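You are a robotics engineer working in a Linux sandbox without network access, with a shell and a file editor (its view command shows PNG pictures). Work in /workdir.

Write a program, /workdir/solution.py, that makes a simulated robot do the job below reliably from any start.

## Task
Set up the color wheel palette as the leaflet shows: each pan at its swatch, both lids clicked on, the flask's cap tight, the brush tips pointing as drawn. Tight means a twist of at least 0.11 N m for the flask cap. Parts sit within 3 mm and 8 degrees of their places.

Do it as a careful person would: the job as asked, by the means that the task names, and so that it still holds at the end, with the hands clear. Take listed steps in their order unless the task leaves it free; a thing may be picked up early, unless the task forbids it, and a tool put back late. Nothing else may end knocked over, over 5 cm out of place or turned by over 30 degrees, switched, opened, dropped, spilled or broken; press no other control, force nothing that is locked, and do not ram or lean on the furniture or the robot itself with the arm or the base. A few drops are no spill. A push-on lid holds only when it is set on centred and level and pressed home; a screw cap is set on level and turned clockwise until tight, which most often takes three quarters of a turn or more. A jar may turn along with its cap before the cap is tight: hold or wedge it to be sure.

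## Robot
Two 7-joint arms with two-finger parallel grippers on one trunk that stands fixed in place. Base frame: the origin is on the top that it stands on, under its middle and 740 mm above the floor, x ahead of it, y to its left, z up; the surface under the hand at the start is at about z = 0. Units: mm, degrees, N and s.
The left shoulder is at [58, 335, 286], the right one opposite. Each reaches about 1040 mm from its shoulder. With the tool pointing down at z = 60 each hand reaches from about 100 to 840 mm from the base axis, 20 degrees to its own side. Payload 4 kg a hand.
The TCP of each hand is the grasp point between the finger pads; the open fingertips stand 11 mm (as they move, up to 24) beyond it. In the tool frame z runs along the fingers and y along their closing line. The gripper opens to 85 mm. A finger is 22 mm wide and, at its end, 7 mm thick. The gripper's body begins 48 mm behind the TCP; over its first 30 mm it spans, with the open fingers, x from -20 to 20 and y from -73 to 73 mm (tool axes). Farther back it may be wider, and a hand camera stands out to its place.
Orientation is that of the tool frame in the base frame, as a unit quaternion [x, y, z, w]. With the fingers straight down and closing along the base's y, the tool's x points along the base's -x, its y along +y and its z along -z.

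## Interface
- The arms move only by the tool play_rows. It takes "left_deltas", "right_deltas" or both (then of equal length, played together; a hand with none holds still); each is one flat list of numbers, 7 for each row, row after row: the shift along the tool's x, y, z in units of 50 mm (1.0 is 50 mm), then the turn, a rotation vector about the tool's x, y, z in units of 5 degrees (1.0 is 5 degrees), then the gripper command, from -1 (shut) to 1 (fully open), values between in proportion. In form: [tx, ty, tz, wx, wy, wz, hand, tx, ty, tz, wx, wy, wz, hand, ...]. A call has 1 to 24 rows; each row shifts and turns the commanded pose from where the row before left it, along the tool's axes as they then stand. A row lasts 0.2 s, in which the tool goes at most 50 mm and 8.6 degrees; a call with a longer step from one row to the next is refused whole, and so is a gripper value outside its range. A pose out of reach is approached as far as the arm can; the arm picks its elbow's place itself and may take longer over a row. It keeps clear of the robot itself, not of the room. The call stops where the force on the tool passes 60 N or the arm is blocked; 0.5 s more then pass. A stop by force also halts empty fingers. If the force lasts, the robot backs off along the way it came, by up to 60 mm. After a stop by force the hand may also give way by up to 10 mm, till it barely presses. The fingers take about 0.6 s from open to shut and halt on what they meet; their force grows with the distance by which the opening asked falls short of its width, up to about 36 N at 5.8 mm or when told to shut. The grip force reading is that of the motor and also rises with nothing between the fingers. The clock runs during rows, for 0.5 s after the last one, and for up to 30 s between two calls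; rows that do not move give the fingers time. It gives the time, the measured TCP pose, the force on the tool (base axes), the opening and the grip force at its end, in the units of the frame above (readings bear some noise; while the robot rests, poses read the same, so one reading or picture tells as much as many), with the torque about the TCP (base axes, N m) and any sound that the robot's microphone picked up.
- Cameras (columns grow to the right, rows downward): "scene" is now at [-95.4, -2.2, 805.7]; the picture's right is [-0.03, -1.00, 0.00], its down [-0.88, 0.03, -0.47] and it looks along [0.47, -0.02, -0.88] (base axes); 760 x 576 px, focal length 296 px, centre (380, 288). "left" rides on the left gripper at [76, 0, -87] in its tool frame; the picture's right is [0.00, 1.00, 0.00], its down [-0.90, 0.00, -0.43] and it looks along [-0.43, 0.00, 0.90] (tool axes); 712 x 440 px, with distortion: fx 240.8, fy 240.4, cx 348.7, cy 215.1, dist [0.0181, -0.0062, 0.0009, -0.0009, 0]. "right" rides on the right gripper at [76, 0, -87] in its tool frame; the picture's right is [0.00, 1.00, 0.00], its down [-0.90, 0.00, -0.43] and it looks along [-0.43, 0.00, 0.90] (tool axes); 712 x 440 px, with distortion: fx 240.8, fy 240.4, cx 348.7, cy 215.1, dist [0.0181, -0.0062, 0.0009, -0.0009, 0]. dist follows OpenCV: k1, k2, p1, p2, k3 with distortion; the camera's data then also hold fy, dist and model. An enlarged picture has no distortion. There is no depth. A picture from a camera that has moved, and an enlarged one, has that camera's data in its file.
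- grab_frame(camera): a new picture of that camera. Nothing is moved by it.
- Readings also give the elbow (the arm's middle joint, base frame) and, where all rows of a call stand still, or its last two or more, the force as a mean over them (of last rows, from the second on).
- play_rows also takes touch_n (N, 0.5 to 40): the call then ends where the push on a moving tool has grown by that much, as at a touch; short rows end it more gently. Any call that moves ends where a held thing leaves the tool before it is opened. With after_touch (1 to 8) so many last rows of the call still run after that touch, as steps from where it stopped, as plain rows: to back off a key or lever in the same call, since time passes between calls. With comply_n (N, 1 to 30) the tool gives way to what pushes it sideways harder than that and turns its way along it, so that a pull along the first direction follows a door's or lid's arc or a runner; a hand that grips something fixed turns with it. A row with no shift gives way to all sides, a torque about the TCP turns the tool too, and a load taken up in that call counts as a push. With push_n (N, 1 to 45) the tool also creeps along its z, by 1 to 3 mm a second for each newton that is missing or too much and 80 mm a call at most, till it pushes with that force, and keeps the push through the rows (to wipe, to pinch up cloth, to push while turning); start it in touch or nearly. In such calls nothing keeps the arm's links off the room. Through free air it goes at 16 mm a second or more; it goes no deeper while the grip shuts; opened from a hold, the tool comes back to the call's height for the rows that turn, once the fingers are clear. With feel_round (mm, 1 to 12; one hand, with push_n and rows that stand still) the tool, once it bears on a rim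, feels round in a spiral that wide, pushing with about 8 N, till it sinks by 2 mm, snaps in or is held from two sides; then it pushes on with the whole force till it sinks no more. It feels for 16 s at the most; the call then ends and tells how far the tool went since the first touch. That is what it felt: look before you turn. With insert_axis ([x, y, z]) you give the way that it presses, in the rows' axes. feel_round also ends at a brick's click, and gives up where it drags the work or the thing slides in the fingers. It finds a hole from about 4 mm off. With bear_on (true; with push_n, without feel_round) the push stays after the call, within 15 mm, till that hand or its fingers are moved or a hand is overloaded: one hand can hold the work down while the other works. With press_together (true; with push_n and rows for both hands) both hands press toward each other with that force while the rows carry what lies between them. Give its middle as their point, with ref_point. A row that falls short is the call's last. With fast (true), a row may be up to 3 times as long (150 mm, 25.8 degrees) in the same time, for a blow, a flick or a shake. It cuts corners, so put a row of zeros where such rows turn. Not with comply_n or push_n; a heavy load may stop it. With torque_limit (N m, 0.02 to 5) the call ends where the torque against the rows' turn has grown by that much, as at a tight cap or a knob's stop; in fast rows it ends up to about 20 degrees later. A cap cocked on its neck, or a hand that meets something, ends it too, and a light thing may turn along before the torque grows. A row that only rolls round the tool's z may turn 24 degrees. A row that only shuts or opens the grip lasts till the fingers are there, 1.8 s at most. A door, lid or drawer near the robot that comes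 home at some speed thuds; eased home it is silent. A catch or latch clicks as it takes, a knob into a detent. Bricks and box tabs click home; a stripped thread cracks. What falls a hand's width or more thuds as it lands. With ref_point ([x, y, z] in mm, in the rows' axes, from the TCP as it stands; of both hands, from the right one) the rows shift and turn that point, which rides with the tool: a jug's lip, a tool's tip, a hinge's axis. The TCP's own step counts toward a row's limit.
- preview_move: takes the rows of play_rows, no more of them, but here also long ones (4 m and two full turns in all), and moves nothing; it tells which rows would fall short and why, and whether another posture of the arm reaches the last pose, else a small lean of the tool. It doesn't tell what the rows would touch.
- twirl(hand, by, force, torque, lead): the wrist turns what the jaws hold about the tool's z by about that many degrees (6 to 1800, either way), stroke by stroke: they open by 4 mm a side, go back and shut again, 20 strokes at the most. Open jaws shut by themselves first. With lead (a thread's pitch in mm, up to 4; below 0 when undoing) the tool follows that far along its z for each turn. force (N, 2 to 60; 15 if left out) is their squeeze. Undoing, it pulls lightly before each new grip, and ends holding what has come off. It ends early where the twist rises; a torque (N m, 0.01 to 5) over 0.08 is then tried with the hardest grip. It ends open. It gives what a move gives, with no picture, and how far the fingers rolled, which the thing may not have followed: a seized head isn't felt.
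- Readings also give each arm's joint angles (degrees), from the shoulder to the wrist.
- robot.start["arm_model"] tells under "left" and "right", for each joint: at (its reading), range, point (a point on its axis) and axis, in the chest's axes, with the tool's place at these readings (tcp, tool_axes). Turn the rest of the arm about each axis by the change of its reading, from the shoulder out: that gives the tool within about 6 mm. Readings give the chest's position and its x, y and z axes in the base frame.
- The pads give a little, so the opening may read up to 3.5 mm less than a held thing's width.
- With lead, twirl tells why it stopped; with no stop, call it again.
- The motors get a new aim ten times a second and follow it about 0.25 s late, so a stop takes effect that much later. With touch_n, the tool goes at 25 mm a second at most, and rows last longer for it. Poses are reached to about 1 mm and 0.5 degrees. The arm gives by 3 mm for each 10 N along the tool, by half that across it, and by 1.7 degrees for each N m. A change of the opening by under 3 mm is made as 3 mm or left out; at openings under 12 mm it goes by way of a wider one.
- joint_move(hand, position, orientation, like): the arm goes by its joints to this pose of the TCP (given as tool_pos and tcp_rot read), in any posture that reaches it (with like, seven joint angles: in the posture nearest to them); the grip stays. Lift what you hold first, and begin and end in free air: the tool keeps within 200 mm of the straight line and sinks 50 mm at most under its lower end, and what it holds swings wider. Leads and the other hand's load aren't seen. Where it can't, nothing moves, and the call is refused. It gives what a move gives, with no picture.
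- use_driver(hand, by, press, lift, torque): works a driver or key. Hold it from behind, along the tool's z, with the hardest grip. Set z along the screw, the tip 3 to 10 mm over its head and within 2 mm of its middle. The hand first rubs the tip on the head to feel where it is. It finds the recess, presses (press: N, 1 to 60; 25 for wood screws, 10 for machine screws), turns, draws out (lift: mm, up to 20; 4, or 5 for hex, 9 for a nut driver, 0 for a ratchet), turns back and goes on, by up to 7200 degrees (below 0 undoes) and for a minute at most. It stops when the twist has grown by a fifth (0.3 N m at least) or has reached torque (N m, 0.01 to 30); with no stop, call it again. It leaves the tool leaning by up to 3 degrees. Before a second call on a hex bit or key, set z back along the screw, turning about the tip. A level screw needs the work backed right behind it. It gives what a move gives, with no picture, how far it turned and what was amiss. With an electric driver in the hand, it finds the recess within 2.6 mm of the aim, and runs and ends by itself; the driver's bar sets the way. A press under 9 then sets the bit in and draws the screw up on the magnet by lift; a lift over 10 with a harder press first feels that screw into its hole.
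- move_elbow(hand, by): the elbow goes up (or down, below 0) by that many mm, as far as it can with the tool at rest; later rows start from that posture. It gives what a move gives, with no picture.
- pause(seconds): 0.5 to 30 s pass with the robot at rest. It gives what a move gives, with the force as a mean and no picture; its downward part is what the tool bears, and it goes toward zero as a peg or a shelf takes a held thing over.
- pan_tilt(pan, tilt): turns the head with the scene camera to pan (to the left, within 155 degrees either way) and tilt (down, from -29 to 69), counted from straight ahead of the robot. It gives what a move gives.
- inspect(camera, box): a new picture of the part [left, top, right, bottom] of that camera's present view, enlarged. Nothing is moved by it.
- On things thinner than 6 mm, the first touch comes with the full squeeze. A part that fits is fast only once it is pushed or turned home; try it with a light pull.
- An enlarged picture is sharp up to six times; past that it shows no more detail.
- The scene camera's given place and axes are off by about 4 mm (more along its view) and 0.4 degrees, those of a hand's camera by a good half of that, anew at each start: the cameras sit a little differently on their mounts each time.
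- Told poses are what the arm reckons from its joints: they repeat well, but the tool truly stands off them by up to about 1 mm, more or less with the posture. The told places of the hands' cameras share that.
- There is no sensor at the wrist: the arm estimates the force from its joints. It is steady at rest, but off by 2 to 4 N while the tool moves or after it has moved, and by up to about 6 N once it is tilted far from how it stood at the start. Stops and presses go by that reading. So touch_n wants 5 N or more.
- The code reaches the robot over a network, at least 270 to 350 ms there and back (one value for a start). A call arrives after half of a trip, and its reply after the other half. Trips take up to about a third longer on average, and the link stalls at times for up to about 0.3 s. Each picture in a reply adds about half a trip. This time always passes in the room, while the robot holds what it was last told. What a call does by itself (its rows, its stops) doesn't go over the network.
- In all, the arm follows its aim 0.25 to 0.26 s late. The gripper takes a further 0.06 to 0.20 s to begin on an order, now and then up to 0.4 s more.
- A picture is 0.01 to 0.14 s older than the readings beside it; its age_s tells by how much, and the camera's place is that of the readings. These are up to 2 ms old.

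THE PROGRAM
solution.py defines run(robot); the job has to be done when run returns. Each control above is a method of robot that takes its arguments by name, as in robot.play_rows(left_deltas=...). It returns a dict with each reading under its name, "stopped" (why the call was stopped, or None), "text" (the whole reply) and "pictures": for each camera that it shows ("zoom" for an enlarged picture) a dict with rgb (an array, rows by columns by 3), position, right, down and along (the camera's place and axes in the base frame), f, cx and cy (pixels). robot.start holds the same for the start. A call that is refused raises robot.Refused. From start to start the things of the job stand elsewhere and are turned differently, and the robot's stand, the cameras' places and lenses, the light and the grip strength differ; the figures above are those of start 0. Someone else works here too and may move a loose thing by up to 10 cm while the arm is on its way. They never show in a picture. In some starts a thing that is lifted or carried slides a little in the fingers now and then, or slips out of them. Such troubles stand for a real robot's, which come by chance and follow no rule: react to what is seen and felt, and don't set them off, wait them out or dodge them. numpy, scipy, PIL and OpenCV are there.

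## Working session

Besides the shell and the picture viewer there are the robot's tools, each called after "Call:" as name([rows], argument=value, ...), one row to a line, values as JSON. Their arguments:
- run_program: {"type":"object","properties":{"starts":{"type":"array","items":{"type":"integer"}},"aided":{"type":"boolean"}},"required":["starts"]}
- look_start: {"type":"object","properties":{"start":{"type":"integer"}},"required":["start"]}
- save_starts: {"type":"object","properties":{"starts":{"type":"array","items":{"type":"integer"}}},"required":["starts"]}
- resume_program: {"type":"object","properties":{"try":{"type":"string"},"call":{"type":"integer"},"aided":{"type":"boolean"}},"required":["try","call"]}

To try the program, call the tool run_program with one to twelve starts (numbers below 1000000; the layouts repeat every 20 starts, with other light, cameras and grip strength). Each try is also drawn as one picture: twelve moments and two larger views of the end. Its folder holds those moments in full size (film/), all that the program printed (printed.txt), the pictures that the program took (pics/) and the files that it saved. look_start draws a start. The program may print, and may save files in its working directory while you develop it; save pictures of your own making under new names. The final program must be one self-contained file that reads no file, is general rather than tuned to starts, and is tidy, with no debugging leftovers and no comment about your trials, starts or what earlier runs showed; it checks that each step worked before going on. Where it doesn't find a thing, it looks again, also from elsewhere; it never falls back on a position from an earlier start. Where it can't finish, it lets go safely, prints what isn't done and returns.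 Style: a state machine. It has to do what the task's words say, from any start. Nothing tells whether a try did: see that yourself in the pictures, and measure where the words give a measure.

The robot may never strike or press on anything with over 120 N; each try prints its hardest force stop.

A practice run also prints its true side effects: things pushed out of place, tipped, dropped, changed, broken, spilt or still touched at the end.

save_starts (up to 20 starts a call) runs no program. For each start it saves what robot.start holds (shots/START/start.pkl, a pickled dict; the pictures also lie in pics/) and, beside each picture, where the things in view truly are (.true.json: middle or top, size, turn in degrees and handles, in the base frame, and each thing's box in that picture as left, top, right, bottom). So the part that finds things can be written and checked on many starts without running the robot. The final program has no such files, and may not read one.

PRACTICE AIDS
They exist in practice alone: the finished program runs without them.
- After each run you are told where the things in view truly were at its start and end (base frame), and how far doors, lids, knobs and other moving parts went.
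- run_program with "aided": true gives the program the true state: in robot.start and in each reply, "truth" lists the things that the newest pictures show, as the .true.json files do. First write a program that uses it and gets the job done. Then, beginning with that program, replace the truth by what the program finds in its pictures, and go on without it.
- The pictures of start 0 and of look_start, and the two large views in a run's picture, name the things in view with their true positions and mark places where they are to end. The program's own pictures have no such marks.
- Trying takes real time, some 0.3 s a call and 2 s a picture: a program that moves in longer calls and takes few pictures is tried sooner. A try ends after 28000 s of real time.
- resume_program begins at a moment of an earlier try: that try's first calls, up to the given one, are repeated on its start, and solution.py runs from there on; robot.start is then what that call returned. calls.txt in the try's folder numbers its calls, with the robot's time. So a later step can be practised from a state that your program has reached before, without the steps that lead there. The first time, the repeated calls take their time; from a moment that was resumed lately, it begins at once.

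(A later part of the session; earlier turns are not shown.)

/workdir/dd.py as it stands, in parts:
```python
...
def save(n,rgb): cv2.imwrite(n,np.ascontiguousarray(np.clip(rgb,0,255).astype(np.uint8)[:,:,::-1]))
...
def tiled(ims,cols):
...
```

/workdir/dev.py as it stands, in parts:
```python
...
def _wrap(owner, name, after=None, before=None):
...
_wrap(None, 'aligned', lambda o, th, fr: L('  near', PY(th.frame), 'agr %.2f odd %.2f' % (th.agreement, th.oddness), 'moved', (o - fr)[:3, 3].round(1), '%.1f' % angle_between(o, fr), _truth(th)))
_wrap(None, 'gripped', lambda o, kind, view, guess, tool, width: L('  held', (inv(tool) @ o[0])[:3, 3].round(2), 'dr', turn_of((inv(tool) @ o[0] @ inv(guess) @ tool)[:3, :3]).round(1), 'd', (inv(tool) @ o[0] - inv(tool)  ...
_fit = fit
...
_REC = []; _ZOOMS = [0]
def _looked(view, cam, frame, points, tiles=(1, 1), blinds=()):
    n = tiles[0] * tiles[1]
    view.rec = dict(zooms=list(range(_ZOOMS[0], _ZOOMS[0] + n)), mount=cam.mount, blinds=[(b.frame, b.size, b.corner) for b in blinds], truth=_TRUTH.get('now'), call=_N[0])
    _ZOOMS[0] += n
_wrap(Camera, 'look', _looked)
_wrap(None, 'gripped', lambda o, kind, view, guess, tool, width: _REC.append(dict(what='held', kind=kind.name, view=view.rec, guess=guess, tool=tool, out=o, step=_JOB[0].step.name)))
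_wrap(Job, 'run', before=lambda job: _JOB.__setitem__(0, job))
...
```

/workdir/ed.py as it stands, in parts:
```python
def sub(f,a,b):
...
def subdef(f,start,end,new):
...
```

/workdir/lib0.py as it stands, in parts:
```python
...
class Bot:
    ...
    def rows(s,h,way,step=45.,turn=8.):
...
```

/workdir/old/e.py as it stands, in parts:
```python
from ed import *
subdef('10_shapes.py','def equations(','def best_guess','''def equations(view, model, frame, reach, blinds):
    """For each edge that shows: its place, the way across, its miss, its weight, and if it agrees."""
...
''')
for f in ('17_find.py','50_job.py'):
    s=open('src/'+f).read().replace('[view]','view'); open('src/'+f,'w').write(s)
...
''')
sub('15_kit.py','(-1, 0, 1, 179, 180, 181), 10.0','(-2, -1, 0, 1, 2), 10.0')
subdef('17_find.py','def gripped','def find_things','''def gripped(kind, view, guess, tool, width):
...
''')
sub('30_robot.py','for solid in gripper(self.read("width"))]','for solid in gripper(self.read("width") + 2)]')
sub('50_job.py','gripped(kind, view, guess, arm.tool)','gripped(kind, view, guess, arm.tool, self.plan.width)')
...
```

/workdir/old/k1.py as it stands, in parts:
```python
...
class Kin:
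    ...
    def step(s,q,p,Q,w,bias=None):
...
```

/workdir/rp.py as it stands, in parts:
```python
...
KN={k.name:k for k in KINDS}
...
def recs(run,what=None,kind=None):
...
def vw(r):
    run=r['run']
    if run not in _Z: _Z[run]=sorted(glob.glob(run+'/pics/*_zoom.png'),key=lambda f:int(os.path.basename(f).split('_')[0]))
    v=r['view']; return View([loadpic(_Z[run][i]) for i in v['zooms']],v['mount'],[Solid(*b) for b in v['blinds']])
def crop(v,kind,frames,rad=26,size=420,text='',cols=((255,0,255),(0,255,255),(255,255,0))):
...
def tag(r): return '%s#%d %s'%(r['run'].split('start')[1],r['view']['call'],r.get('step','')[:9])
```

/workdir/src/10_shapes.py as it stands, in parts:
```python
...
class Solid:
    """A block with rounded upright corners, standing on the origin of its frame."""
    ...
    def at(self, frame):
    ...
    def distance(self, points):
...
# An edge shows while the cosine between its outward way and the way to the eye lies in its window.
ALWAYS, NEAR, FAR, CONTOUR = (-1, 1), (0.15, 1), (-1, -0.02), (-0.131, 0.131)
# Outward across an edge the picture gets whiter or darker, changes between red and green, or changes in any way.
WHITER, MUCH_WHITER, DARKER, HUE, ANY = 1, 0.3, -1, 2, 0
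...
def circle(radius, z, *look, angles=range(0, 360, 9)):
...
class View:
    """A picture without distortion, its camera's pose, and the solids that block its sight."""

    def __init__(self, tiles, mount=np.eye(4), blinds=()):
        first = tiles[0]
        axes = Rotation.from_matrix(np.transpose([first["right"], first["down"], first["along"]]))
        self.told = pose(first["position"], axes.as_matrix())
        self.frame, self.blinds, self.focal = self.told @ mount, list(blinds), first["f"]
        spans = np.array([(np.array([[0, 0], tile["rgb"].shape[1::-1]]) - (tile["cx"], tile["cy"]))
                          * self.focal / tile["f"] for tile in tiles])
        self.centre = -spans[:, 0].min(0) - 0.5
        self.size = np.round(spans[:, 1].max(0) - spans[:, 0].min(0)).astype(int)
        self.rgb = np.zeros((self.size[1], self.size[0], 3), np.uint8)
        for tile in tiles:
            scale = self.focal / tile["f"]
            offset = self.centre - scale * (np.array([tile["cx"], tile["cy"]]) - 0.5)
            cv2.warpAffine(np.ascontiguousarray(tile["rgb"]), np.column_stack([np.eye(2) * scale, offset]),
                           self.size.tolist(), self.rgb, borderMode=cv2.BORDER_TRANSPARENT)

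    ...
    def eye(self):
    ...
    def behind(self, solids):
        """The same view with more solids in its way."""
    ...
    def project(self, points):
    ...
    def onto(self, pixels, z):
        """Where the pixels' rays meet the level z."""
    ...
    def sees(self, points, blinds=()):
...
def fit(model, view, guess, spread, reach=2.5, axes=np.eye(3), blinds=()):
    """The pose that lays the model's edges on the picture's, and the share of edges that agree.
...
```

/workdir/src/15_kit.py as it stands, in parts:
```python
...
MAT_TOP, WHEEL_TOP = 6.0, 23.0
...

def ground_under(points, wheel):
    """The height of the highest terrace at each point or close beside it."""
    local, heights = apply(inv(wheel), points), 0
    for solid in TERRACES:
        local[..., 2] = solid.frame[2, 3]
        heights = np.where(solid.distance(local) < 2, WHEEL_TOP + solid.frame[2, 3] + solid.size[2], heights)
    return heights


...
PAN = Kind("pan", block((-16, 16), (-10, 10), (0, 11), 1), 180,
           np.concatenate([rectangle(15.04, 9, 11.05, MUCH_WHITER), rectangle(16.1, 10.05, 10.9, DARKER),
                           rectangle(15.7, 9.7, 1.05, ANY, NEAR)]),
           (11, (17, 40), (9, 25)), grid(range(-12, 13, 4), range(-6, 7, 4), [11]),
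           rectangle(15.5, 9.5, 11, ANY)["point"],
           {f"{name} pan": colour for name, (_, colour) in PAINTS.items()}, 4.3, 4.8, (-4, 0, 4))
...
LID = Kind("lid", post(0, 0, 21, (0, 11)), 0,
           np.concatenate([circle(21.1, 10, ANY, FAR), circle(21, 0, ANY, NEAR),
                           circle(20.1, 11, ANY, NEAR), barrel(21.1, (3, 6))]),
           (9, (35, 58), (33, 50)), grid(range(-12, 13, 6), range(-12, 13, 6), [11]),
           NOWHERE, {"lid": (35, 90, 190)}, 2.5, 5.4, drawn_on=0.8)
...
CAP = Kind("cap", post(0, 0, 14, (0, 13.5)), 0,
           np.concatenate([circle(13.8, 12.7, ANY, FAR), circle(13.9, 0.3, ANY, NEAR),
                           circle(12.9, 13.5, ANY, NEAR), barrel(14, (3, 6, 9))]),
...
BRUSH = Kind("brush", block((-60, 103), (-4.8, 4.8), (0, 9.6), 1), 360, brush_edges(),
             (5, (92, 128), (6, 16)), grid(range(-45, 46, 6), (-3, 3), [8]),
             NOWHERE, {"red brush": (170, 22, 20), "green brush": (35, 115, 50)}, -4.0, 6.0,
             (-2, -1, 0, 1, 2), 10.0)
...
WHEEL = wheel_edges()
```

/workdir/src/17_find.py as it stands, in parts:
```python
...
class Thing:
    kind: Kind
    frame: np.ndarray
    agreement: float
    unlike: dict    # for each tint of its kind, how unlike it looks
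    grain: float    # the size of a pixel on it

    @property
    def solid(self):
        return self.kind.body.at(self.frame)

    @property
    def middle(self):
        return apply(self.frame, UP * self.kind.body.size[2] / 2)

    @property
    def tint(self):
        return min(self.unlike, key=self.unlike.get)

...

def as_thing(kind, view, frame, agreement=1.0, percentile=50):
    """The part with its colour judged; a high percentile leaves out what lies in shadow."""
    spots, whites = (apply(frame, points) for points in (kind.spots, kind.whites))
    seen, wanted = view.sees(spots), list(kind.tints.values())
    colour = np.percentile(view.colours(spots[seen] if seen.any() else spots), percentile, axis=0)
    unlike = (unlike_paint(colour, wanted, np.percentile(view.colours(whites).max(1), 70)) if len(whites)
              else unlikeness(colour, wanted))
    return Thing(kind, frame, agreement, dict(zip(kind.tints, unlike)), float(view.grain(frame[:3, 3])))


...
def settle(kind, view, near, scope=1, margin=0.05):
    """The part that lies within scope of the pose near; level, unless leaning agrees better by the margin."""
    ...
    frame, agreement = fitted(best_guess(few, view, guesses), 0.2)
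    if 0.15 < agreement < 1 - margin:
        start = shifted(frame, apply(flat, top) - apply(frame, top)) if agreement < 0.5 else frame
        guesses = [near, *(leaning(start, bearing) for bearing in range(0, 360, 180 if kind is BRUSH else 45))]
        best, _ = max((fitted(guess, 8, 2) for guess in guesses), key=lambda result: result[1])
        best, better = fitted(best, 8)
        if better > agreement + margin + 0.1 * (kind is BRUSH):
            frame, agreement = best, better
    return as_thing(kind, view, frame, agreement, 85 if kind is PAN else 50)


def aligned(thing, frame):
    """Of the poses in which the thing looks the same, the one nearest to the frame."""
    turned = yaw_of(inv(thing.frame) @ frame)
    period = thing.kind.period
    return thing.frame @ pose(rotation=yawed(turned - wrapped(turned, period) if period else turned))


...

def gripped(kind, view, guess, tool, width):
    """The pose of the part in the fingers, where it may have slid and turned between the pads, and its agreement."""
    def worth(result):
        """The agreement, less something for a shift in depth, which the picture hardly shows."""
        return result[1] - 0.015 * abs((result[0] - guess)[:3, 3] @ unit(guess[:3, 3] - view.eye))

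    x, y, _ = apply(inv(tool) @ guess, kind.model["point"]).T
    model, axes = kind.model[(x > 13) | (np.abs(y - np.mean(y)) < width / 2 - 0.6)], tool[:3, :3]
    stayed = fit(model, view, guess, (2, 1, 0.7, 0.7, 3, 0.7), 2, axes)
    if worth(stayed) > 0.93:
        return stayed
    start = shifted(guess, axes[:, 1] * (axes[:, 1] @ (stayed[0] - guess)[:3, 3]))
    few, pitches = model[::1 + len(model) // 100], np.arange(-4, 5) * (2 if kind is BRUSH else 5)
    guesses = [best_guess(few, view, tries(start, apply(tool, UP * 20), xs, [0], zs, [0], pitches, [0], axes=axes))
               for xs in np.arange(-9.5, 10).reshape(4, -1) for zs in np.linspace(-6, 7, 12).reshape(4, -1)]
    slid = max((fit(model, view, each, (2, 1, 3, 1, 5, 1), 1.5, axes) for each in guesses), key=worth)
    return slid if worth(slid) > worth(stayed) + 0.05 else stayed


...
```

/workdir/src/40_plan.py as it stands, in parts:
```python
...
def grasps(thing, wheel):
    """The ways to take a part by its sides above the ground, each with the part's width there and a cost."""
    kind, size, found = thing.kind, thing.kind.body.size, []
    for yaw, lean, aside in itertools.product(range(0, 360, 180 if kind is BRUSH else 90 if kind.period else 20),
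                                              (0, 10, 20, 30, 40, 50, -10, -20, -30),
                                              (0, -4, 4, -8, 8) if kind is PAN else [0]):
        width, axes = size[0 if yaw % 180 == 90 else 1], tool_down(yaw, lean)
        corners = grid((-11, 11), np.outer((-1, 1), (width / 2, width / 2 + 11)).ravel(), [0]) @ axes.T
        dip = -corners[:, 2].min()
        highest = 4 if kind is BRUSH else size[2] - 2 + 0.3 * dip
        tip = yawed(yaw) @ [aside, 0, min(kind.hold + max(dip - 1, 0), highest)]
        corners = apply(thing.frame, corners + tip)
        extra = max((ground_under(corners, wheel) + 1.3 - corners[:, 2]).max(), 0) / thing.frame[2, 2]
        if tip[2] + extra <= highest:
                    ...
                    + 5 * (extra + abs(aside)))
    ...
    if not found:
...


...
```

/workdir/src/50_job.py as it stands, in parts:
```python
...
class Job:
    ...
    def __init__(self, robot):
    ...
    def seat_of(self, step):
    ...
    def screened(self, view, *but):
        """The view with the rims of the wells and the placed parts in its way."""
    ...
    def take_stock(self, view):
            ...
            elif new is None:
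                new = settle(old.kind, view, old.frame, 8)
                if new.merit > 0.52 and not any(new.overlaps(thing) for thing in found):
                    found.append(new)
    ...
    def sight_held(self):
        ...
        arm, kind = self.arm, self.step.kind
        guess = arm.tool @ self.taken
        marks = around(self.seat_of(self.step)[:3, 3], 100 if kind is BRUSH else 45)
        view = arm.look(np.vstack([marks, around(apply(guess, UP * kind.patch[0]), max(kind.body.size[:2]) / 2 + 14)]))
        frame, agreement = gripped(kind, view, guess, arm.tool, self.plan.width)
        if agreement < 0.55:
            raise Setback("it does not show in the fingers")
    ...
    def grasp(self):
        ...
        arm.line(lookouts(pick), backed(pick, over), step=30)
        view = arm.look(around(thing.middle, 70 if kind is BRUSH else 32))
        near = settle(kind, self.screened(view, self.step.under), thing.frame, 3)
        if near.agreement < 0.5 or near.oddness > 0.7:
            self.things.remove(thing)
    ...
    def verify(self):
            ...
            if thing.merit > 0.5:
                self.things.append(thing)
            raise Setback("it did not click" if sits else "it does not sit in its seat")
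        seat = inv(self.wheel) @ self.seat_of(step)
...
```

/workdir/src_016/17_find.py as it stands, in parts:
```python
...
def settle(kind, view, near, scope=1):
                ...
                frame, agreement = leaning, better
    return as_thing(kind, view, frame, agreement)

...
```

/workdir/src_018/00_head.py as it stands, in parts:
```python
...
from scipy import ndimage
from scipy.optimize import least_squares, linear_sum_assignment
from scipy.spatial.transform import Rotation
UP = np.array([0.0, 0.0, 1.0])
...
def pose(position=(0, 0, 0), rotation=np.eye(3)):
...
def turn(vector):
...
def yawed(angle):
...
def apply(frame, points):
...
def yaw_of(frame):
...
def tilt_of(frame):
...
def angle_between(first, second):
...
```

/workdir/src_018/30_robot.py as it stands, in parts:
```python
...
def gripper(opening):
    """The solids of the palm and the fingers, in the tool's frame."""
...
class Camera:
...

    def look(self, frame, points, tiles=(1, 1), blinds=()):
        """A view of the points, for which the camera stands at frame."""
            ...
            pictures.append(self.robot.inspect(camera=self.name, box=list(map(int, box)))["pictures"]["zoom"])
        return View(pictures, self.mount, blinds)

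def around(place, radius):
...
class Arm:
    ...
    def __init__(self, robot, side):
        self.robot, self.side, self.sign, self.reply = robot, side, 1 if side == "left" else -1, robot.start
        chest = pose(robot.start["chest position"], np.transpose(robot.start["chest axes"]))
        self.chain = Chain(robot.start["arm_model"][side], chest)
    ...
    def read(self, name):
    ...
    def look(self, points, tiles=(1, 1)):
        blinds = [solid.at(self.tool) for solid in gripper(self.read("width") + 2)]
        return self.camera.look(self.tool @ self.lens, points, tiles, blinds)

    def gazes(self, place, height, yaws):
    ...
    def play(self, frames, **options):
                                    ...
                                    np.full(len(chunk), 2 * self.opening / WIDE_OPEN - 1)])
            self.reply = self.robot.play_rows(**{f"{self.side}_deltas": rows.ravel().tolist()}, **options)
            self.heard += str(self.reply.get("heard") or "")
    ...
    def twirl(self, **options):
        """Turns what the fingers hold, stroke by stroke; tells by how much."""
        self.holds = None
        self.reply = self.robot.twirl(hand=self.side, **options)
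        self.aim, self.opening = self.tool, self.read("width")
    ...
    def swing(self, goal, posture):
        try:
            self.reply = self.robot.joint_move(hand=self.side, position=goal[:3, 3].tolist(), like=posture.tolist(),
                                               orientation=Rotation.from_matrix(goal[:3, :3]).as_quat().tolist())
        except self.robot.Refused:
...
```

View /workdir/v/d5.png

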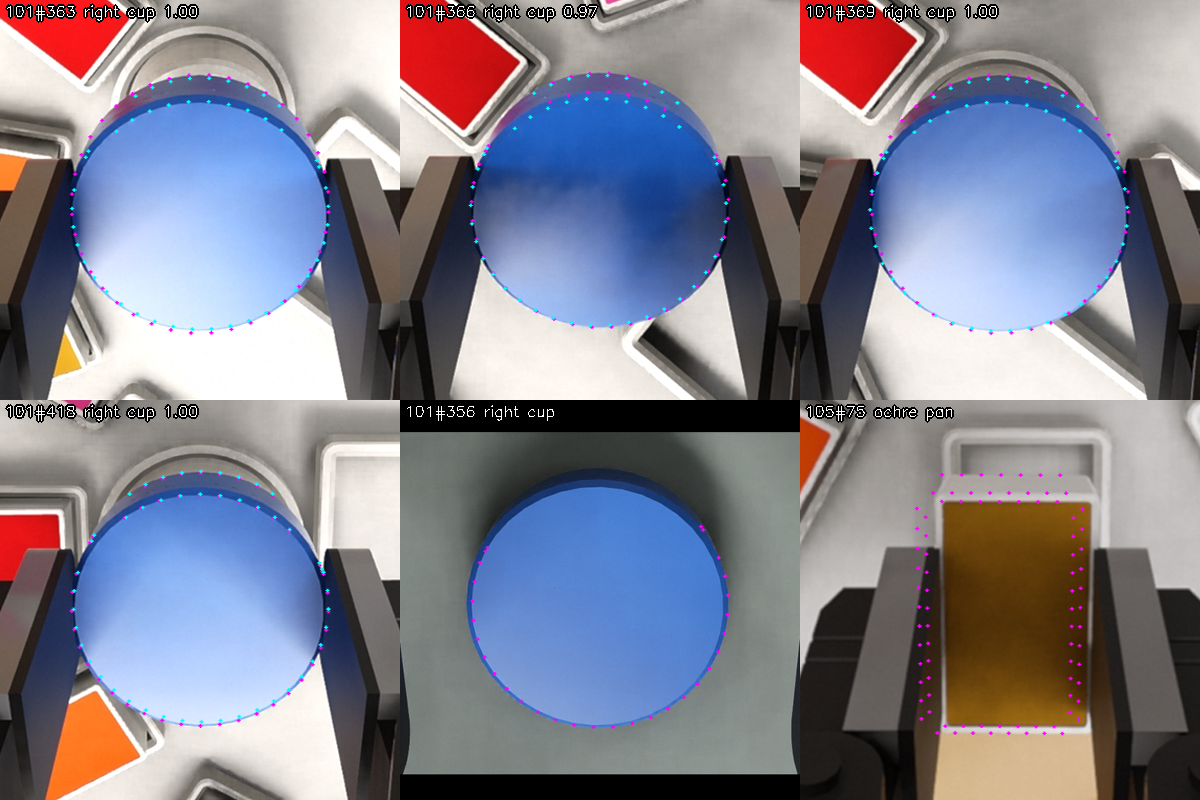

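```bash
cd /workdir; cat > t1.py <<'EOF'
from ed import *
sub('00_head.py','import least_squares, linear_sum_assignment','import least_squares, linear_sum_assignment, linprog')
sub('10_shapes.py','ALWAYS, NEAR, FAR, CONTOUR = (-1, 1), (0.15, 1), (-1, -0.02), (-0.131, 0.131)','ALWAYS, NEAR, FAR, NOT_FAR, CONTOUR = (-1, 1), (0.15, 1), (-1, -0.02), (-0.02, 1), (-0.131, 0.131)')
sub('15_kit.py','circle(21, 0, ANY, NEAR)','circle(21, 0, ANY, NOT_FAR)')
sub('15_kit.py','circle(13.9, 0.3, ANY, NEAR)','circle(13.9, 0.3, ANY, NOT_FAR)')
sub('15_kit.py','''def ground_under(points, wheel):
    """The height of the highest terrace at each point or close beside it."""''','''def ground_under(points, wheel, beside):
    """The height of the highest terrace at each point or so far beside it."""''')
sub('15_kit.py','solid.distance(local) < 2, WHEEL','solid.distance(local) < beside, WHEEL')
sub('40_plan.py','ground_under(corners, wheel)','ground_under(corners, wheel, 2)')
sub('17_find.py','''def aligned(thing''','''def rested(thing, view, wheel):
    """The thing as it would lie on the terraces in the same line of sight, if the view bears that out."""
    kind, frame = thing.kind, thing.frame
    if kind.raised:
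        return thing
    skin, top = kind.body.skin(1.5), UP * kind.patch[0]
    foot, pixel = skin[skin[:, 2] == 0], view.project(apply(frame, top))
    for _ in range(2):
        heights = ground_under(apply(frame, foot), wheel, 0.1)
        *slopes, z = linprog(UP, -(foot + UP), -heights, bounds=(None, None)).x
        axes = yawed(yaw_of(frame)) @ turn(np.cross(np.degrees(np.arcsin(np.clip([*slopes, 0], -1, 1))), UP))
        frame = pose(view.onto(pixel, z + (axes @ top)[2]) - axes @ top, axes)
    leeway = 0.2 if tilt_of(frame) < 1 else 2
    frame, agreement = fit(kind.model, view, frame, (3, 3, 0.5, leeway, leeway, 6), 1.5)
    return as_thing(kind, view, frame, agreement) if agreement > thing.agreement - 0.12 else thing


def aligned(thing''')
sub('17_find.py','''def as_thing(kind, view, frame, agreement=1.0, percentile=50):
    """The part with its colour judged; a high percentile leaves out what lies in shadow."""''','''def as_thing(kind, view, frame, agreement=None):
    """The part with its colour judged; that of a fitted pan from what is not in shadow."""
    percentile = 85 if kind is PAN and agreement else 50''')
sub('17_find.py','return as_thing(kind, view, frame, agreement, 85 if kind is PAN else 50)','return as_thing(kind, view, frame, agreement)')
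EOF
python t1.py; cat > t5.py <<'EOF'
from rp import *
from multiprocessing import Pool
def one(run):
    R=recs(run); out=[]; wheel=None
    for r in R:
        if 'wheel' in r: wheel=r['wheel']
        L=[]
        if r['what']=='near' and r['kind']!='brush': L=[(KN[r['kind']],r['guess'],3)]
        if r['what']=='stock' and len(r['view']['zooms'])==1: L=[(KN[k],f,1) for k,f in r['things'] if k!='brush']
        if not L: continue
        v=vw(r)
        for k,f,sc in L:
            if not v.sees(apply(f,k.spots)).all(): continue
            t=settle(k,v,f,sc)
            if t.agreement<.5: continue
            u=rested(t,v,wheel)
            tr=[x['centre'] for x in (r['view']['truth'] or []) if norm(t.middle-x['centre'])<15 and k.name in x['name']]
            out.append(dict(tag=tag(r),r=r,what=r['what'],kind=k.name,t=t.frame,u=u.frame,ta=t.agreement,ua=u.agreement,same=u is t,e=[t.middle-tr[0],u.middle-tr[0]] if tr else None))
    return out
if __name__=='__main__':
    runs=[r for r in sorted(glob.glob('runs/01[789]*')) if os.path.exists(r+'/rec.pkl')]
    with Pool(2) as p: O=sum(p.map(one,runs,1),[])
    pickle.dump(O,open('rest.pkl','wb'))
    for w in ('stock','near'):
      for k in KN:
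        D=[o for o in O if o['what']==w and o['kind']==k]
        if not D: continue
        E=np.array([o['e'] for o in D if o['e'] is not None])
        s='%s %s n%d rejected %d tilted %d->%d'%(w,k,len(D),sum(o['same'] for o in D),sum(tilt_of(o['t'])>4 for o in D),sum(tilt_of(o['u'])>4 for o in D))
        if len(E): s+=' xy %s -> %s z %s -> %s'%(*[np.percentile(norm(E[:,i,:2],axis=1),[50,95,100]).round(1) for i in (0,1)],*[np.percentile(abs(E[:,i,2]),[50,95,100]).round(1) for i in (0,1)])
        print(s)
    for o in O:
        if o['same'] or (o['what']=='near' and angle_between(o['t'],o['u'])>5): print(o['tag'],o['what'],o['kind'],o['same'],o['t'][:3,3].round(1),'%.0f %.2f -> %.1f %.0f %.2f'%(tilt_of(o['t']),o['ta'],o['u'][2,3],tilt_of(o['u']),o['ua']),None if o['e'] is None else np.round(o['e'],1).tolist())
EOF
time OMP_NUM_THREADS=1 python t5.py
```

```text
stock pan n1425 rejected 6 tilted 83->84 xy [1.  2.2 4.2] -> [0.9 1.9 3.8] z [1.3 2.1 4.1] -> [0.6 0.7 3.9]
stock cup n95 rejected 2 tilted 16->12 xy [0.9 1.5 1.8] -> [0.9 1.6 1.8] z [0.8 1.9 4.5] -> [0.2 0.5 0.5]
stock lid n142 rejected 23 tilted 19->10
stock flask n49 rejected 0 tilted 0->0 xy [0.8 1.8 2.1] -> [0.9 1.7 2. ] z [1.1 1.5 2.4] -> [0.7 0.9 0.9]
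stock cap n119 rejected 1 tilted 12->1
near pan n417 rejected 2 tilted 27->30 xy [0.9 1.8 3.2] -> [0.9 1.8 3.2] z [0.9 1.2 1.5] -> [0.7 0.8 1.1]
near cup n66 rejected 1 tilted 6->5 xy [0.9 1.7 1.8] -> [0.9 1.6 1.7] z [0.2 0.6 0.9] -> [0.1 0.4 0.5]
near lid n70 rejected 1 tilted 9->4
near flask n32 rejected 0 tilted 0->0 xy [0.6 1.4 1.4] -> [0.6 1.4 1.4] z [0.5 0.8 0.8] -> [0.5 0.7 0.7]
near cap n44 rejected 0 tilted 0->0
10#250 umber pan near pan False [167.6 286.    3.8] 0 0.90 -> 4.8 16 1.00 [[-0.4, -0.0, -0.7], [-0.7, -0.7, 0.1]]
11#85  stock pan True [239.1 294.5   4.5] 1 1.00 -> 4.5 1 1.00 [[-0.9, -0.5, -2.0], [-0.9, -0.5, -2.0]]
14#353  stock lid True [ 282.7 -289.6   -4.3] 0 1.00 -> -4.3 0 1.00 None
16#45  stock pan True [365.4 194.9   5.1] 1 1.00 -> 5.1 1 1.00 [[1.4, -0.1, -1.4], [1.4, -0.1, -1.4]]
16#428  stock lid True [ 298.1 -390.1   -2.7] 4 0.94 -> -2.7 4 0.94 None
16#448  stock lid True [ 286.1 -243.9    0.9] 0 1.00 -> 0.9 0 1.00 None
16#474  stock lid True [ 295.1 -390.8   -2.9] 23 0.98 -> -2.9 23 0.98 None
17#324  stock cup True [340.3  67.6  22.5] 0 0.89 -> 22.5 0 0.89 [[0.3, -1.4, -0.5], [0.3, -1.4, -0.5]]
17#326 left cup near cup True [340.3  67.9  23.2] 0 0.97 -> 23.2 0 0.97 [[0.3, -1.1, 0.2], [0.3, -1.1, 0.2]]
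17#398 right cup near lid False [ 296.6 -345.1    5.4] 6 0.89 -> 6.4 0 0.94 None
17#409 right cup near lid False [ 296.7 -345.2    5.8] 5 0.98 -> 6.2 0 0.89 None
18#125  stock pan True [301.7 294.7   3.7] 1 1.00 -> 3.7 1 1.00 [[-0.3, -0.2, -2.8], [-0.3, -0.2, -2.8]]
18#318  stock lid True [ 299.9 -204.3    6.8] 25 0.93 -> 6.8 25 0.93 None
43#381  stock lid True [ 253.  -195.1    4.7] 0 0.95 -> 4.7 0 0.95 None
43#383  stock lid True [ 243.6 -321.    -1.5] 0 0.86 -> -1.5 0 0.86 None
44#357  stock lid True [ 299.3 -390.3   -5.3] 13 1.00 -> -5.3 13 1.00 None
46#349  stock lid True [ 313.8 -244.6    3.4] 0 0.94 -> 3.4 0 0.94 None
56#316  stock lid True [ 297.7 -388.3   -2.1] 0 0.89 -> -2.1 0 0.89 None
56#373  stock lid True [ 297.5 -389.1   -4. ] 0 0.98 -> -4.0 0 0.98 None
56#375 right cup near lid False [ 296.9 -389.3   -0.3] 5 0.95 -> 0.1 0 0.90 None
65#528 umber pan near pan True [341.3  11.8  22.6] 12 0.83 -> 22.6 12 0.83 [[1.4, 2.9, -1.0], [1.4, 2.9, -1.0]]
65#539 umber pan near pan True [341.3  10.5  22.4] 6 0.79 -> 22.4 6 0.79 [[1.3, 1.1, -1.1], [1.3, 1.1, -1.1]]
67#88  stock pan True [239.3 295.7   5. ] 1 0.96 -> 5.0 1 0.96 [[-0.7, 0.8, -1.5], [-0.7, 0.8, -1.5]]
100#327  stock lid True [ 310.7 -283.2    4.7] 0 0.97 -> 4.7 0 0.97 None
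100#353  stock lid True [ 310.8 -282.8    3.5] 0 0.96 -> 3.5 0 0.96 None
101#354  stock lid True [ 248.8 -193.2    0.8] 0 1.00 -> 0.8 0 1.00 None
101#356 right cup near lid False [ 249.9 -191.7   -0.1] 5 0.93 -> 6.1 0 0.95 None
103#343  stock lid True [ 243.9 -320.8   -3.3] 0 1.00 -> -3.3 0 1.00 None
103#346 right cup near lid True [ 245.1 -322.9    0.1] 22 0.98 -> 0.1 22 0.98 None
104#45  stock pan True [363.3 194.6   5.8] 0 1.00 -> 5.8 0 1.00 None
104#72  stock pan True [238.6 193.3   4.6] 5 1.00 -> 4.6 5 1.00 None
104#300  stock lid True [ 313.8 -219.3    4.4] 17 1.00 -> 4.4 17 1.00 None
104#367  stock lid True [ 298.  -388.2   -6.1] 12 1.00 -> -6.1 12 1.00 None
105#344  stock cup True [ 101.5 -423.8   -6.1] 8 0.99 -> -6.1 8 0.99 None
105#364  stock lid True [ 302.8 -312.1    1.9] 0 1.00 -> 1.9 0 1.00 None
106#336  stock lid True [ 314.7 -245.5    4.9] 21 0.97 -> 4.9 21 0.97 None
108#352  stock lid True [ 293.8 -308.8    2.1] 0 1.00 -> 2.1 0 1.00 None
108#381  stock lid True [ 274.9 -400.6    2.9] 0 0.98 -> 2.9 0 0.98 None
108#383 right cup near lid False [ 275.  -400.9    4.7] 6 0.90 -> 6.2 0 0.94 None
108#403  stock lid True [ 276.  -400.3    0.6] 0 1.00 -> 0.6 0 1.00 None
109#367  stock lid True [ 273.4 -254.9    1.6] 12 1.00 -> 1.6 12 1.00 None
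109#370 right cup near lid False [ 272.5 -256.     3.6] 0 0.90 -> 4.8 10 0.87 None
109#382 right cup near lid False [ 273.7 -255.9    4.7] 14 0.84 -> 4.6 13 0.93 None
110#249 umber pan near pan False [167.7 286.7   3.4] 0 0.96 -> 4.8 16 1.00 None
110#260 umber pan near pan False [167.5 284.5   5.5] 11 0.91 -> 4.8 17 1.00 None
110#271 umber pan near pan False [167.3 286.9   5.1] 0 1.00 -> 4.8 17 1.00 None
110#399  stock cap True [ 154.3 -445.4   15.2] 15 0.90 -> 15.2 15 0.90 None
110#436 left cup' near lid False [ 291.3 -281.2   -0.7] 13 0.91 -> 5.7 0 0.97 None
real	1m54.581s
user	2m56.180s
sys	0m2.418s
```

```bash
cd /workdir; cat > t1.py <<'EOF'
from rp import *
import rp
O=[o for o in pickle.load(open('rest.pkl','rb')) if o['same'] and o['kind']=='lid']
ims=[]
for o in O[::2][:12]:
    r=o['r']; v=vw(r); wheel=r.get('wheel')
    if wheel is None: continue
    t=as_thing(LID,v,o['t'],0.0); u=rested(t,v,wheel)
    ims.append(crop(v,LID,[o['t'],u.frame],30,330,'%s z%.1f %.2f z%.1f %.0f %.2f'%(o['tag'],o['t'][2,3],o['ta'],u.frame[2,3],tilt_of(u.frame),u.agreement)))
save('v/d5.png',tiled(ims,4))
EOF
python t1.py
```

```text
(no output)
```

View /workdir/v/d5.png

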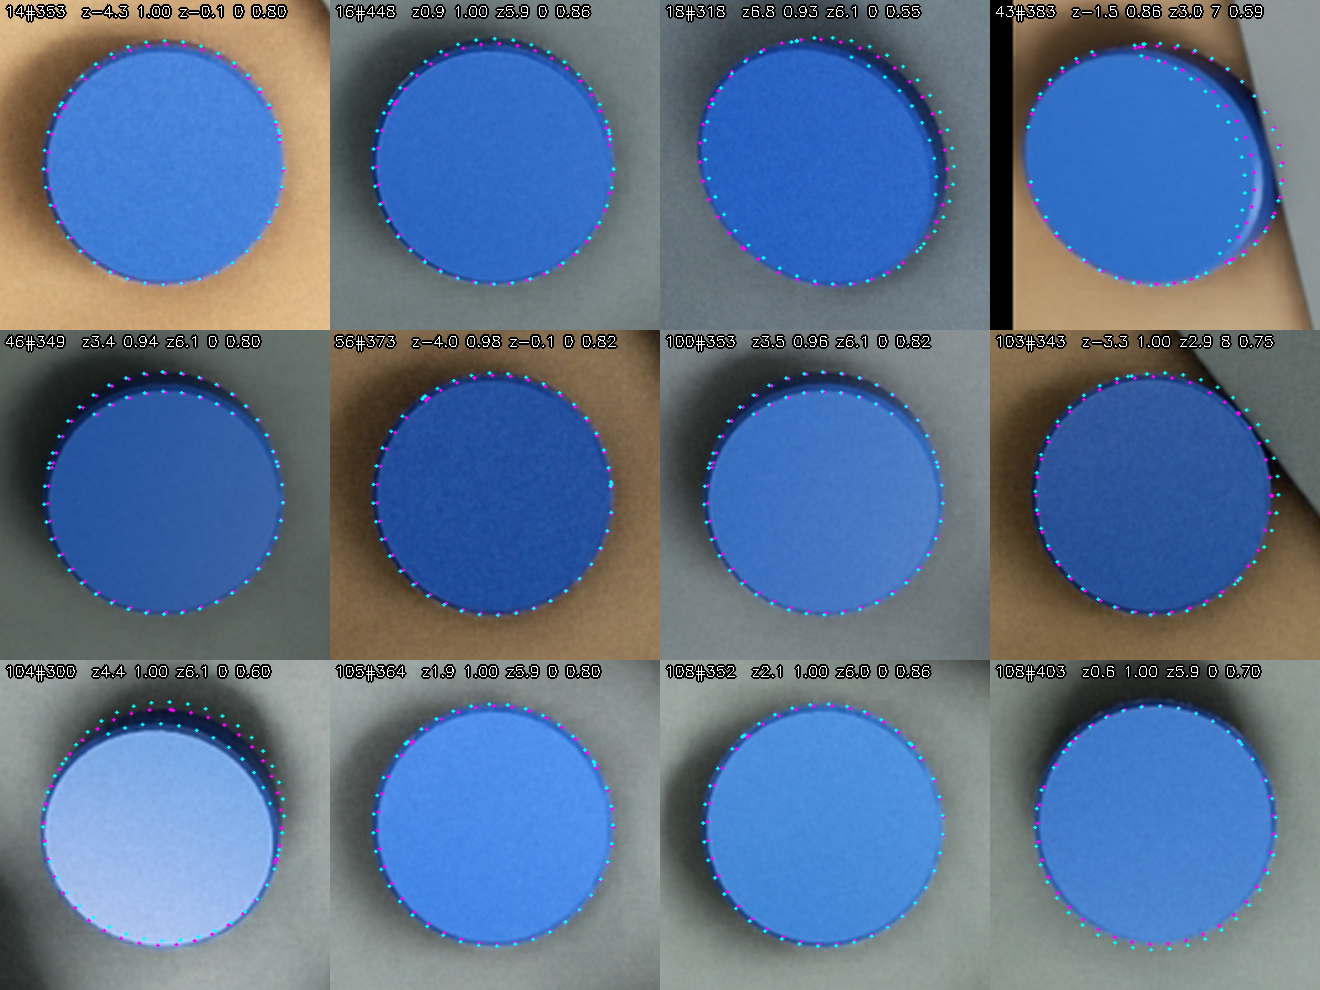

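```bash
cd /workdir; cat > t1.py <<'EOF'
from ed import *
subdef('17_find.py','def rested(','def aligned(','''def rested(thing, view, wheel):
    """The thing as it would lie on the terraces in the same line of sight, if the view bears that out."""
    kind, frame = thing.kind, thing.frame
    skin, top = kind.body.skin(1.5), UP * kind.patch[0]
    foot, pixel = skin[skin[:, 2] == 0], view.project(apply(frame, top))
    for _ in range(2):
        heights = ground_under(apply(frame, foot), wheel, 0.1)
        if kind.raised or heights.max() > WHEEL_TOP:
            return thing
        *slopes, z = linprog(UP, -(foot + UP), -heights, bounds=(None, None)).x
        axes = yawed(yaw_of(frame)) @ turn(np.cross(np.degrees(np.arcsin(np.clip([*slopes, 0], -1, 1))), UP))
        frame = pose(view.onto(pixel, z + (axes @ top)[2]) - axes @ top, axes)
    leeway = 0.2 if tilt_of(frame) < 1 else 2
    frame, agreement = fit(kind.model, view, frame, (3, 3, 0.5, leeway, leeway, 6), 1.5)
    return as_thing(kind, view, frame, thing.agreement) if agreement > 0.6 * thing.agreement else thing


''')
sub('17_find.py','''def as_thing(kind, view, frame, agreement=None):
    """The part with its colour judged; that of a fitted pan from what is not in shadow."""
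    percentile = 85 if kind is PAN and agreement else 50
''','''def as_thing(kind, view, frame, agreement=0.0):
    """The part with its colour judged; that of a fitted pan by what does not lie in shadow."""
    percentile = 85 if kind is PAN and agreement else 50
''')
sub('17_find.py','''            things.append(thing)
    return things''','''            things.append(rested(thing, view, wheel))
    return things''')
sub('50_job.py','''                new = settle(old.kind, view, old.frame, 8)
''','''                new = rested(settle(old.kind, view, old.frame, 8), view, self.wheel)
''')
sub('50_job.py','''        view = arm.look(around(thing.middle, 70 if kind is BRUSH else 32))
        near = settle(kind, self.screened(view, self.step.under), thing.frame, 3)
''','''        view = self.screened(arm.look(around(thing.middle, 70 if kind is BRUSH else 32)), self.step.under)
        near = rested(settle(kind, view, thing.frame, 3), view, self.wheel)
''')
# the tool's pose at the moment of the picture
sub('30_robot.py','''        self.robot, self.side, self.sign, self.reply = robot, side, 1 if side == "left" else -1, robot.start
''','''        self.robot, self.side, self.sign = robot, side, 1 if side == "left" else -1
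        self.reply = self.tool = None
        self.note(robot.start)
''')
sub('30_robot.py','''    @property
    def tool(self):
        return pose(self.read("tool_pos"), Rotation.from_quat(self.read("tcp_rot")).as_matrix())
''','''    def note(self, reply):
        self.reply = reply
        self.tool = pose(self.read("tool_pos"), Rotation.from_quat(self.read("tcp_rot")).as_matrix())
''')
sub('30_robot.py','''        blinds = [solid.at(self.tool) for solid in gripper(self.read("width") + 2)]
        return self.camera.look(self.tool @ self.lens, points, tiles, blinds)
''','''        """A view of the points; the tool's pose is brought up to the moment of that view."""
        view = self.camera.look(self.tool @ self.lens, points, tiles)
        self.tool = view.told @ inv(self.lens)
        return view.behind([solid.at(self.tool) for solid in gripper(self.read("width") + 2)])
''')
sub('30_robot.py','def look(self, frame, points, tiles=(1, 1), blinds=()):','def look(self, frame, points, tiles):')
sub('30_robot.py','return View(pictures, self.mount, blinds)','return View(pictures, self.mount)')
sub('10_shapes.py','def __init__(self, tiles, mount=np.eye(4), blinds=()):','def __init__(self, tiles, mount=np.eye(4)):')
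sub('10_shapes.py','self.told @ mount, list(blinds), first["f"]','self.told @ mount, [], first["f"]')
sub('30_robot.py','self.reply = self.robot.play_rows(**{f"{self.side}_deltas": rows.ravel().tolist()}, **options)','self.note(self.robot.play_rows(**{f"{self.side}_deltas": rows.ravel().tolist()}, **options))')
sub('30_robot.py','self.reply = self.robot.twirl(hand=self.side, **options)','self.note(self.robot.twirl(hand=self.side, **options))')
sub('30_robot.py','''            self.reply = self.robot.joint_move(hand=self.side, position=goal[:3, 3].tolist(), like=posture.tolist(),
                                               orientation=Rotation.from_matrix(goal[:3, :3]).as_quat().tolist())''','''            self.note(self.robot.joint_move(hand=self.side, position=goal[:3, 3].tolist(), like=posture.tolist(),
                                            orientation=Rotation.from_matrix(goal[:3, :3]).as_quat().tolist()))''')
subdef('50_job.py','''        guess = arm.tool @ self.taken
''','''        if agreement < 0.55:''','''        top = around(apply(arm.tool @ self.held, UP * kind.patch[0]), max(kind.body.size[:2]) / 2 + 14)
        view = arm.look(np.vstack([top, around(self.seat_of(self.step)[:3, 3], 100 if kind is BRUSH else 45)]))
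        frame, agreement = gripped(kind, view, arm.tool @ self.taken, arm.tool @ self.held, arm.tool, self.plan.width)
''')
sub('17_find.py','''def gripped(kind, view, guess, tool, width):
    """The pose of the part in the fingers, where it may have slid and turned between the pads, and its agreement."""''','''def gripped(kind, view, guess, last, tool, width):
    """The pose of the part in the fingers, and its agreement; it may have slid from the guess and its last pose."""''')
sub('17_find.py','''    stayed = fit(model, view, guess, (2, 1, 0.7, 0.7, 3, 0.7), 2, axes)
''','''    stayed = max((fit(model, view, each, (2, 1, 0.7, 0.7, 3, 0.7), 2, axes) for each in (guess, last)), key=worth)
''')
s=open('dev.py').read()
s=s.replace('kind, view, guess, tool, width:','kind, view, guess, last, tool, width:').replace("guess=guess, tool=tool, out=o","guess=guess, last=last, width=width, tool=tool, out=o")
s=s.replace('''def _looked(view, cam, frame, points, tiles=(1, 1), blinds=()):''','''def _looked(view, cam, frame, points, tiles=(1, 1)):''').replace("blinds=[(b.frame, b.size, b.corner) for b in blinds], truth","blinds=[], truth")
s=s.replace("_wrap(Camera, 'look', _looked)","_wrap(Camera, 'look', _looked)\n_wrap(Arm, 'look', lambda view, *a: view.rec.update(blinds=[(b.frame, b.size, b.corner) for b in view.blinds]))")
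open('dev.py','w').write(s)
s=open('rp.py').read()
s=s.replace("v['mount'],[Solid(*b) for b in v['blinds']])","v['mount']).behind([Solid(*b) for b in v['blinds']])")
open('rp.py','w').write(s)
EOF
python t1.py; ./mk.sh dev.py; cat runs/019_start101/pics/$(ls runs/019_start101/pics | grep zoom.json | sed -n 30p); OMP_NUM_THREADS=1 python t5.py | grep -v False;  OMP_NUM_THREADS=1 python s1.py
```

```text
{"position": [224.3, 345.1, 164.5], "right": [-0.0684, 0.9977, 0.0034], "down": [0.9931, 0.0678, 0.0952], "along": [0.0947, 0.0099, -0.9955], "f": 1080.5, "cx": 365.4, "cy": 145.7, "age_s": 0.097}stock pan n1425 rejected 2 tilted 83->85 xy [1.  2.2 4.2] -> [0.9 1.9 3.8] z [1.3 2.1 4.1] -> [0.6 0.7 2. ]
stock cup n95 rejected 1 tilted 16->11 xy [0.9 1.5 1.8] -> [0.9 1.6 1.8] z [0.8 1.9 4.5] -> [0.2 0.5 0.5]
stock lid n142 rejected 4 tilted 19->9
stock flask n49 rejected 0 tilted 0->0 xy [0.8 1.8 2.1] -> [0.9 1.7 2. ] z [1.1 1.5 2.4] -> [0.7 0.9 0.9]
stock cap n119 rejected 0 tilted 12->0
near pan n417 rejected 2 tilted 27->30 xy [0.9 1.8 3.2] -> [0.9 1.8 3.2] z [0.9 1.2 1.5] -> [0.7 0.8 1.1]
near cup n66 rejected 1 tilted 6->5 xy [0.9 1.7 1.8] -> [0.9 1.6 1.7] z [0.2 0.6 0.9] -> [0.1 0.4 0.5]
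near lid n70 rejected 1 tilted 9->4
near flask n32 rejected 0 tilted 0->0 xy [0.6 1.4 1.4] -> [0.6 1.4 1.4] z [0.5 0.8 0.8] -> [0.5 0.7 0.7]
near cap n44 rejected 0 tilted 0->0
16#474  stock lid True [ 295.1 -390.8   -2.9] 23 0.98 -> -2.9 23 0.98 None
17#324  stock cup True [340.3  67.6  22.5] 0 0.89 -> 22.5 0 0.89 [[0.3, -1.4, -0.5], [0.3, -1.4, -0.5]]
17#326 left cup near cup True [340.3  67.9  23.2] 0 0.97 -> 23.2 0 0.97 [[0.3, -1.1, 0.2], [0.3, -1.1, 0.2]]
18#318  stock lid True [ 299.9 -204.3    6.8] 25 0.93 -> 6.8 25 0.93 None
65#526  stock pan True [341.4  12.7  21.6] 7 0.89 -> 21.6 7 0.89 [[1.4, 2.1, -2.0], [1.4, 2.1, -2.0]]
65#528 umber pan near pan True [341.3  11.8  22.6] 12 0.83 -> 22.6 12 0.83 [[1.4, 2.9, -1.0], [1.4, 2.9, -1.0]]
65#537  stock pan True [342.4  12.1  23.4] 10 0.91 -> 23.4 10 0.91 [[1.9, 1.2, -0.2], [1.9, 1.2, -0.2]]
65#539 umber pan near pan True [341.3  10.5  22.4] 6 0.79 -> 22.4 6 0.79 [[1.3, 1.1, -1.1], [1.3, 1.1, -1.1]]
103#346 right cup near lid True [ 245.1 -322.9    0.1] 22 0.98 -> 0.1 22 0.98 None
104#300  stock lid True [ 313.8 -219.3    4.4] 17 1.00 -> 4.4 17 1.00 None
106#336  stock lid True [ 314.7 -245.5    4.9] 21 0.97 -> 4.9 21 0.97 None
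010_start20 scene n20 7.8s miss {} extra {} minmerit 0.81
010_start21 scene n19 7.0s miss {'umber pan': 1} extra {} minmerit 0.73
010_start22 scene n20 7.3s miss {} extra {} minmerit 0.82
010_start23 scene n20 6.5s miss {} extra {} minmerit 0.74
010_start24 scene n20 5.4s miss {} extra {} minmerit 0.80
010_start25 scene n19 6.1s miss {'cup': 1} extra {} minmerit 0.75
010_start26 scene n20 6.1s miss {} extra {} minmerit 0.80
010_start27 scene n19 6.6s miss {'umber pan': 1} extra {} minmerit 0.84
010_start28 scene n19 7.7s miss {'cup': 1} extra {} minmerit 0.78
010_start29 scene n20 6.3s miss {} extra {} minmerit 0.78
011_start30 scene n19 6.8s miss {'cup': 1} extra {} minmerit 0.85
011_start31 scene n20 7.1s miss {} extra {} minmerit 0.67
011_start32 scene n20 6.6s miss {} extra {} minmerit 0.74
011_start33 scene n20 5.8s miss {} extra {} minmerit 0.83
011_start34 scene n20 8.0s miss {} extra {} minmerit 0.72
011_start35 scene n20 7.7s miss {} extra {} minmerit 0.78
011_start36 scene n20 6.5s miss {} extra {} minmerit 0.74
011_start37 scene n20 5.7s miss {} extra {} minmerit 0.75
011_start38 scene n20 6.5s miss {} extra {} minmerit 0.77
011_start39 scene n20 6.9s miss {} extra {} minmerit 0.67
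011_start45 scene n19 6.9s miss {'cup': 1} extra {} minmerit 0.78
011_start47 scene n19 6.0s miss {'umber pan': 1} extra {} minmerit 0.81
```

```bash
cd /workdir; ./mk.sh dev.py; wc -l solution.py; grep -n "def rested" -A 18 src/17_find.py; grep -n "def look" -A 8 src/30_robot.py; ls runs | tail -3
```

```text
1735 solution.py
186:def rested(thing, view, wheel):
187-    """The thing as it would lie on the terraces in the same line of sight, if the view bears that out."""
188-    kind, frame = thing.kind, thing.frame
189-    skin, top = kind.body.skin(1.5), UP * kind.patch[0]
190-    foot, pixel = skin[skin[:, 2] == 0], view.project(apply(frame, top))
191-    for _ in range(2):
192-        heights = ground_under(apply(frame, foot), wheel, 0.1)
193-        if kind.raised or heights.max() > WHEEL_TOP:
194-            return thing
195-        *slopes, z = linprog(UP, -(foot + UP), -heights, bounds=(None, None)).x
196-        axes = yawed(yaw_of(frame)) @ turn(np.cross(np.degrees(np.arcsin(np.clip([*slopes, 0], -1, 1))), UP))
197-        frame = pose(view.onto(pixel, z + (axes @ top)[2]) - axes @ top, axes)
198-    leeway = 0.2 if tilt_of(frame) < 1 else 2
199-    frame, agreement = fit(kind.model, view, frame, (3, 3, 0.5, leeway, leeway, 6), 1.5)
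200-    return as_thing(kind, view, frame, thing.agreement) if agreement > 0.6 * thing.agreement else thing
201-
202-
203-def aligned(thing, frame):
204-    """Of the poses in which the thing looks the same, the one nearest to the frame."""
55:    def look(self, frame, points, tiles):
56-        """A view of the points, for which the camera stands at frame."""
57-        self.whole.frame = frame
58-        size, tiles = self.whole.size, np.array(tiles)
59-        pixels = np.clip(self.whole.project(points), 0, size)
60-        stride = 0.96 * (tiles - 1) + 1
61-        tile = size * min(max(1 / 6, *(np.ptp(pixels, axis=0) / stride / size)), *(1 / stride))
62-        corner = np.clip((pixels.min(0) + pixels.max(0) - tile * stride) / 2, 0, size - tile * stride)
63-        pictures = []
--
103:    def look(self, points, tiles=(1, 1)):
104-        """A view of the points; the tool's pose is brought up to the moment of that view."""
105-        view = self.camera.look(self.tool @ self.lens, points, tiles)
106-        self.tool = view.told @ inv(self.lens)
107-        return view.behind([solid.at(self.tool) for solid in gripper(self.read("width") + 2)])
108-
109-    def gazes(self, place, height, yaws):
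110-        """Poses of the tool, at the height, in which its camera is aimed at the place."""
111-        tools = pose(rotation=np.array([tool_down(yaw, lean) for yaw in yaws for lean in (0, 20)]))
019_start109
019_start110
019_start111
```

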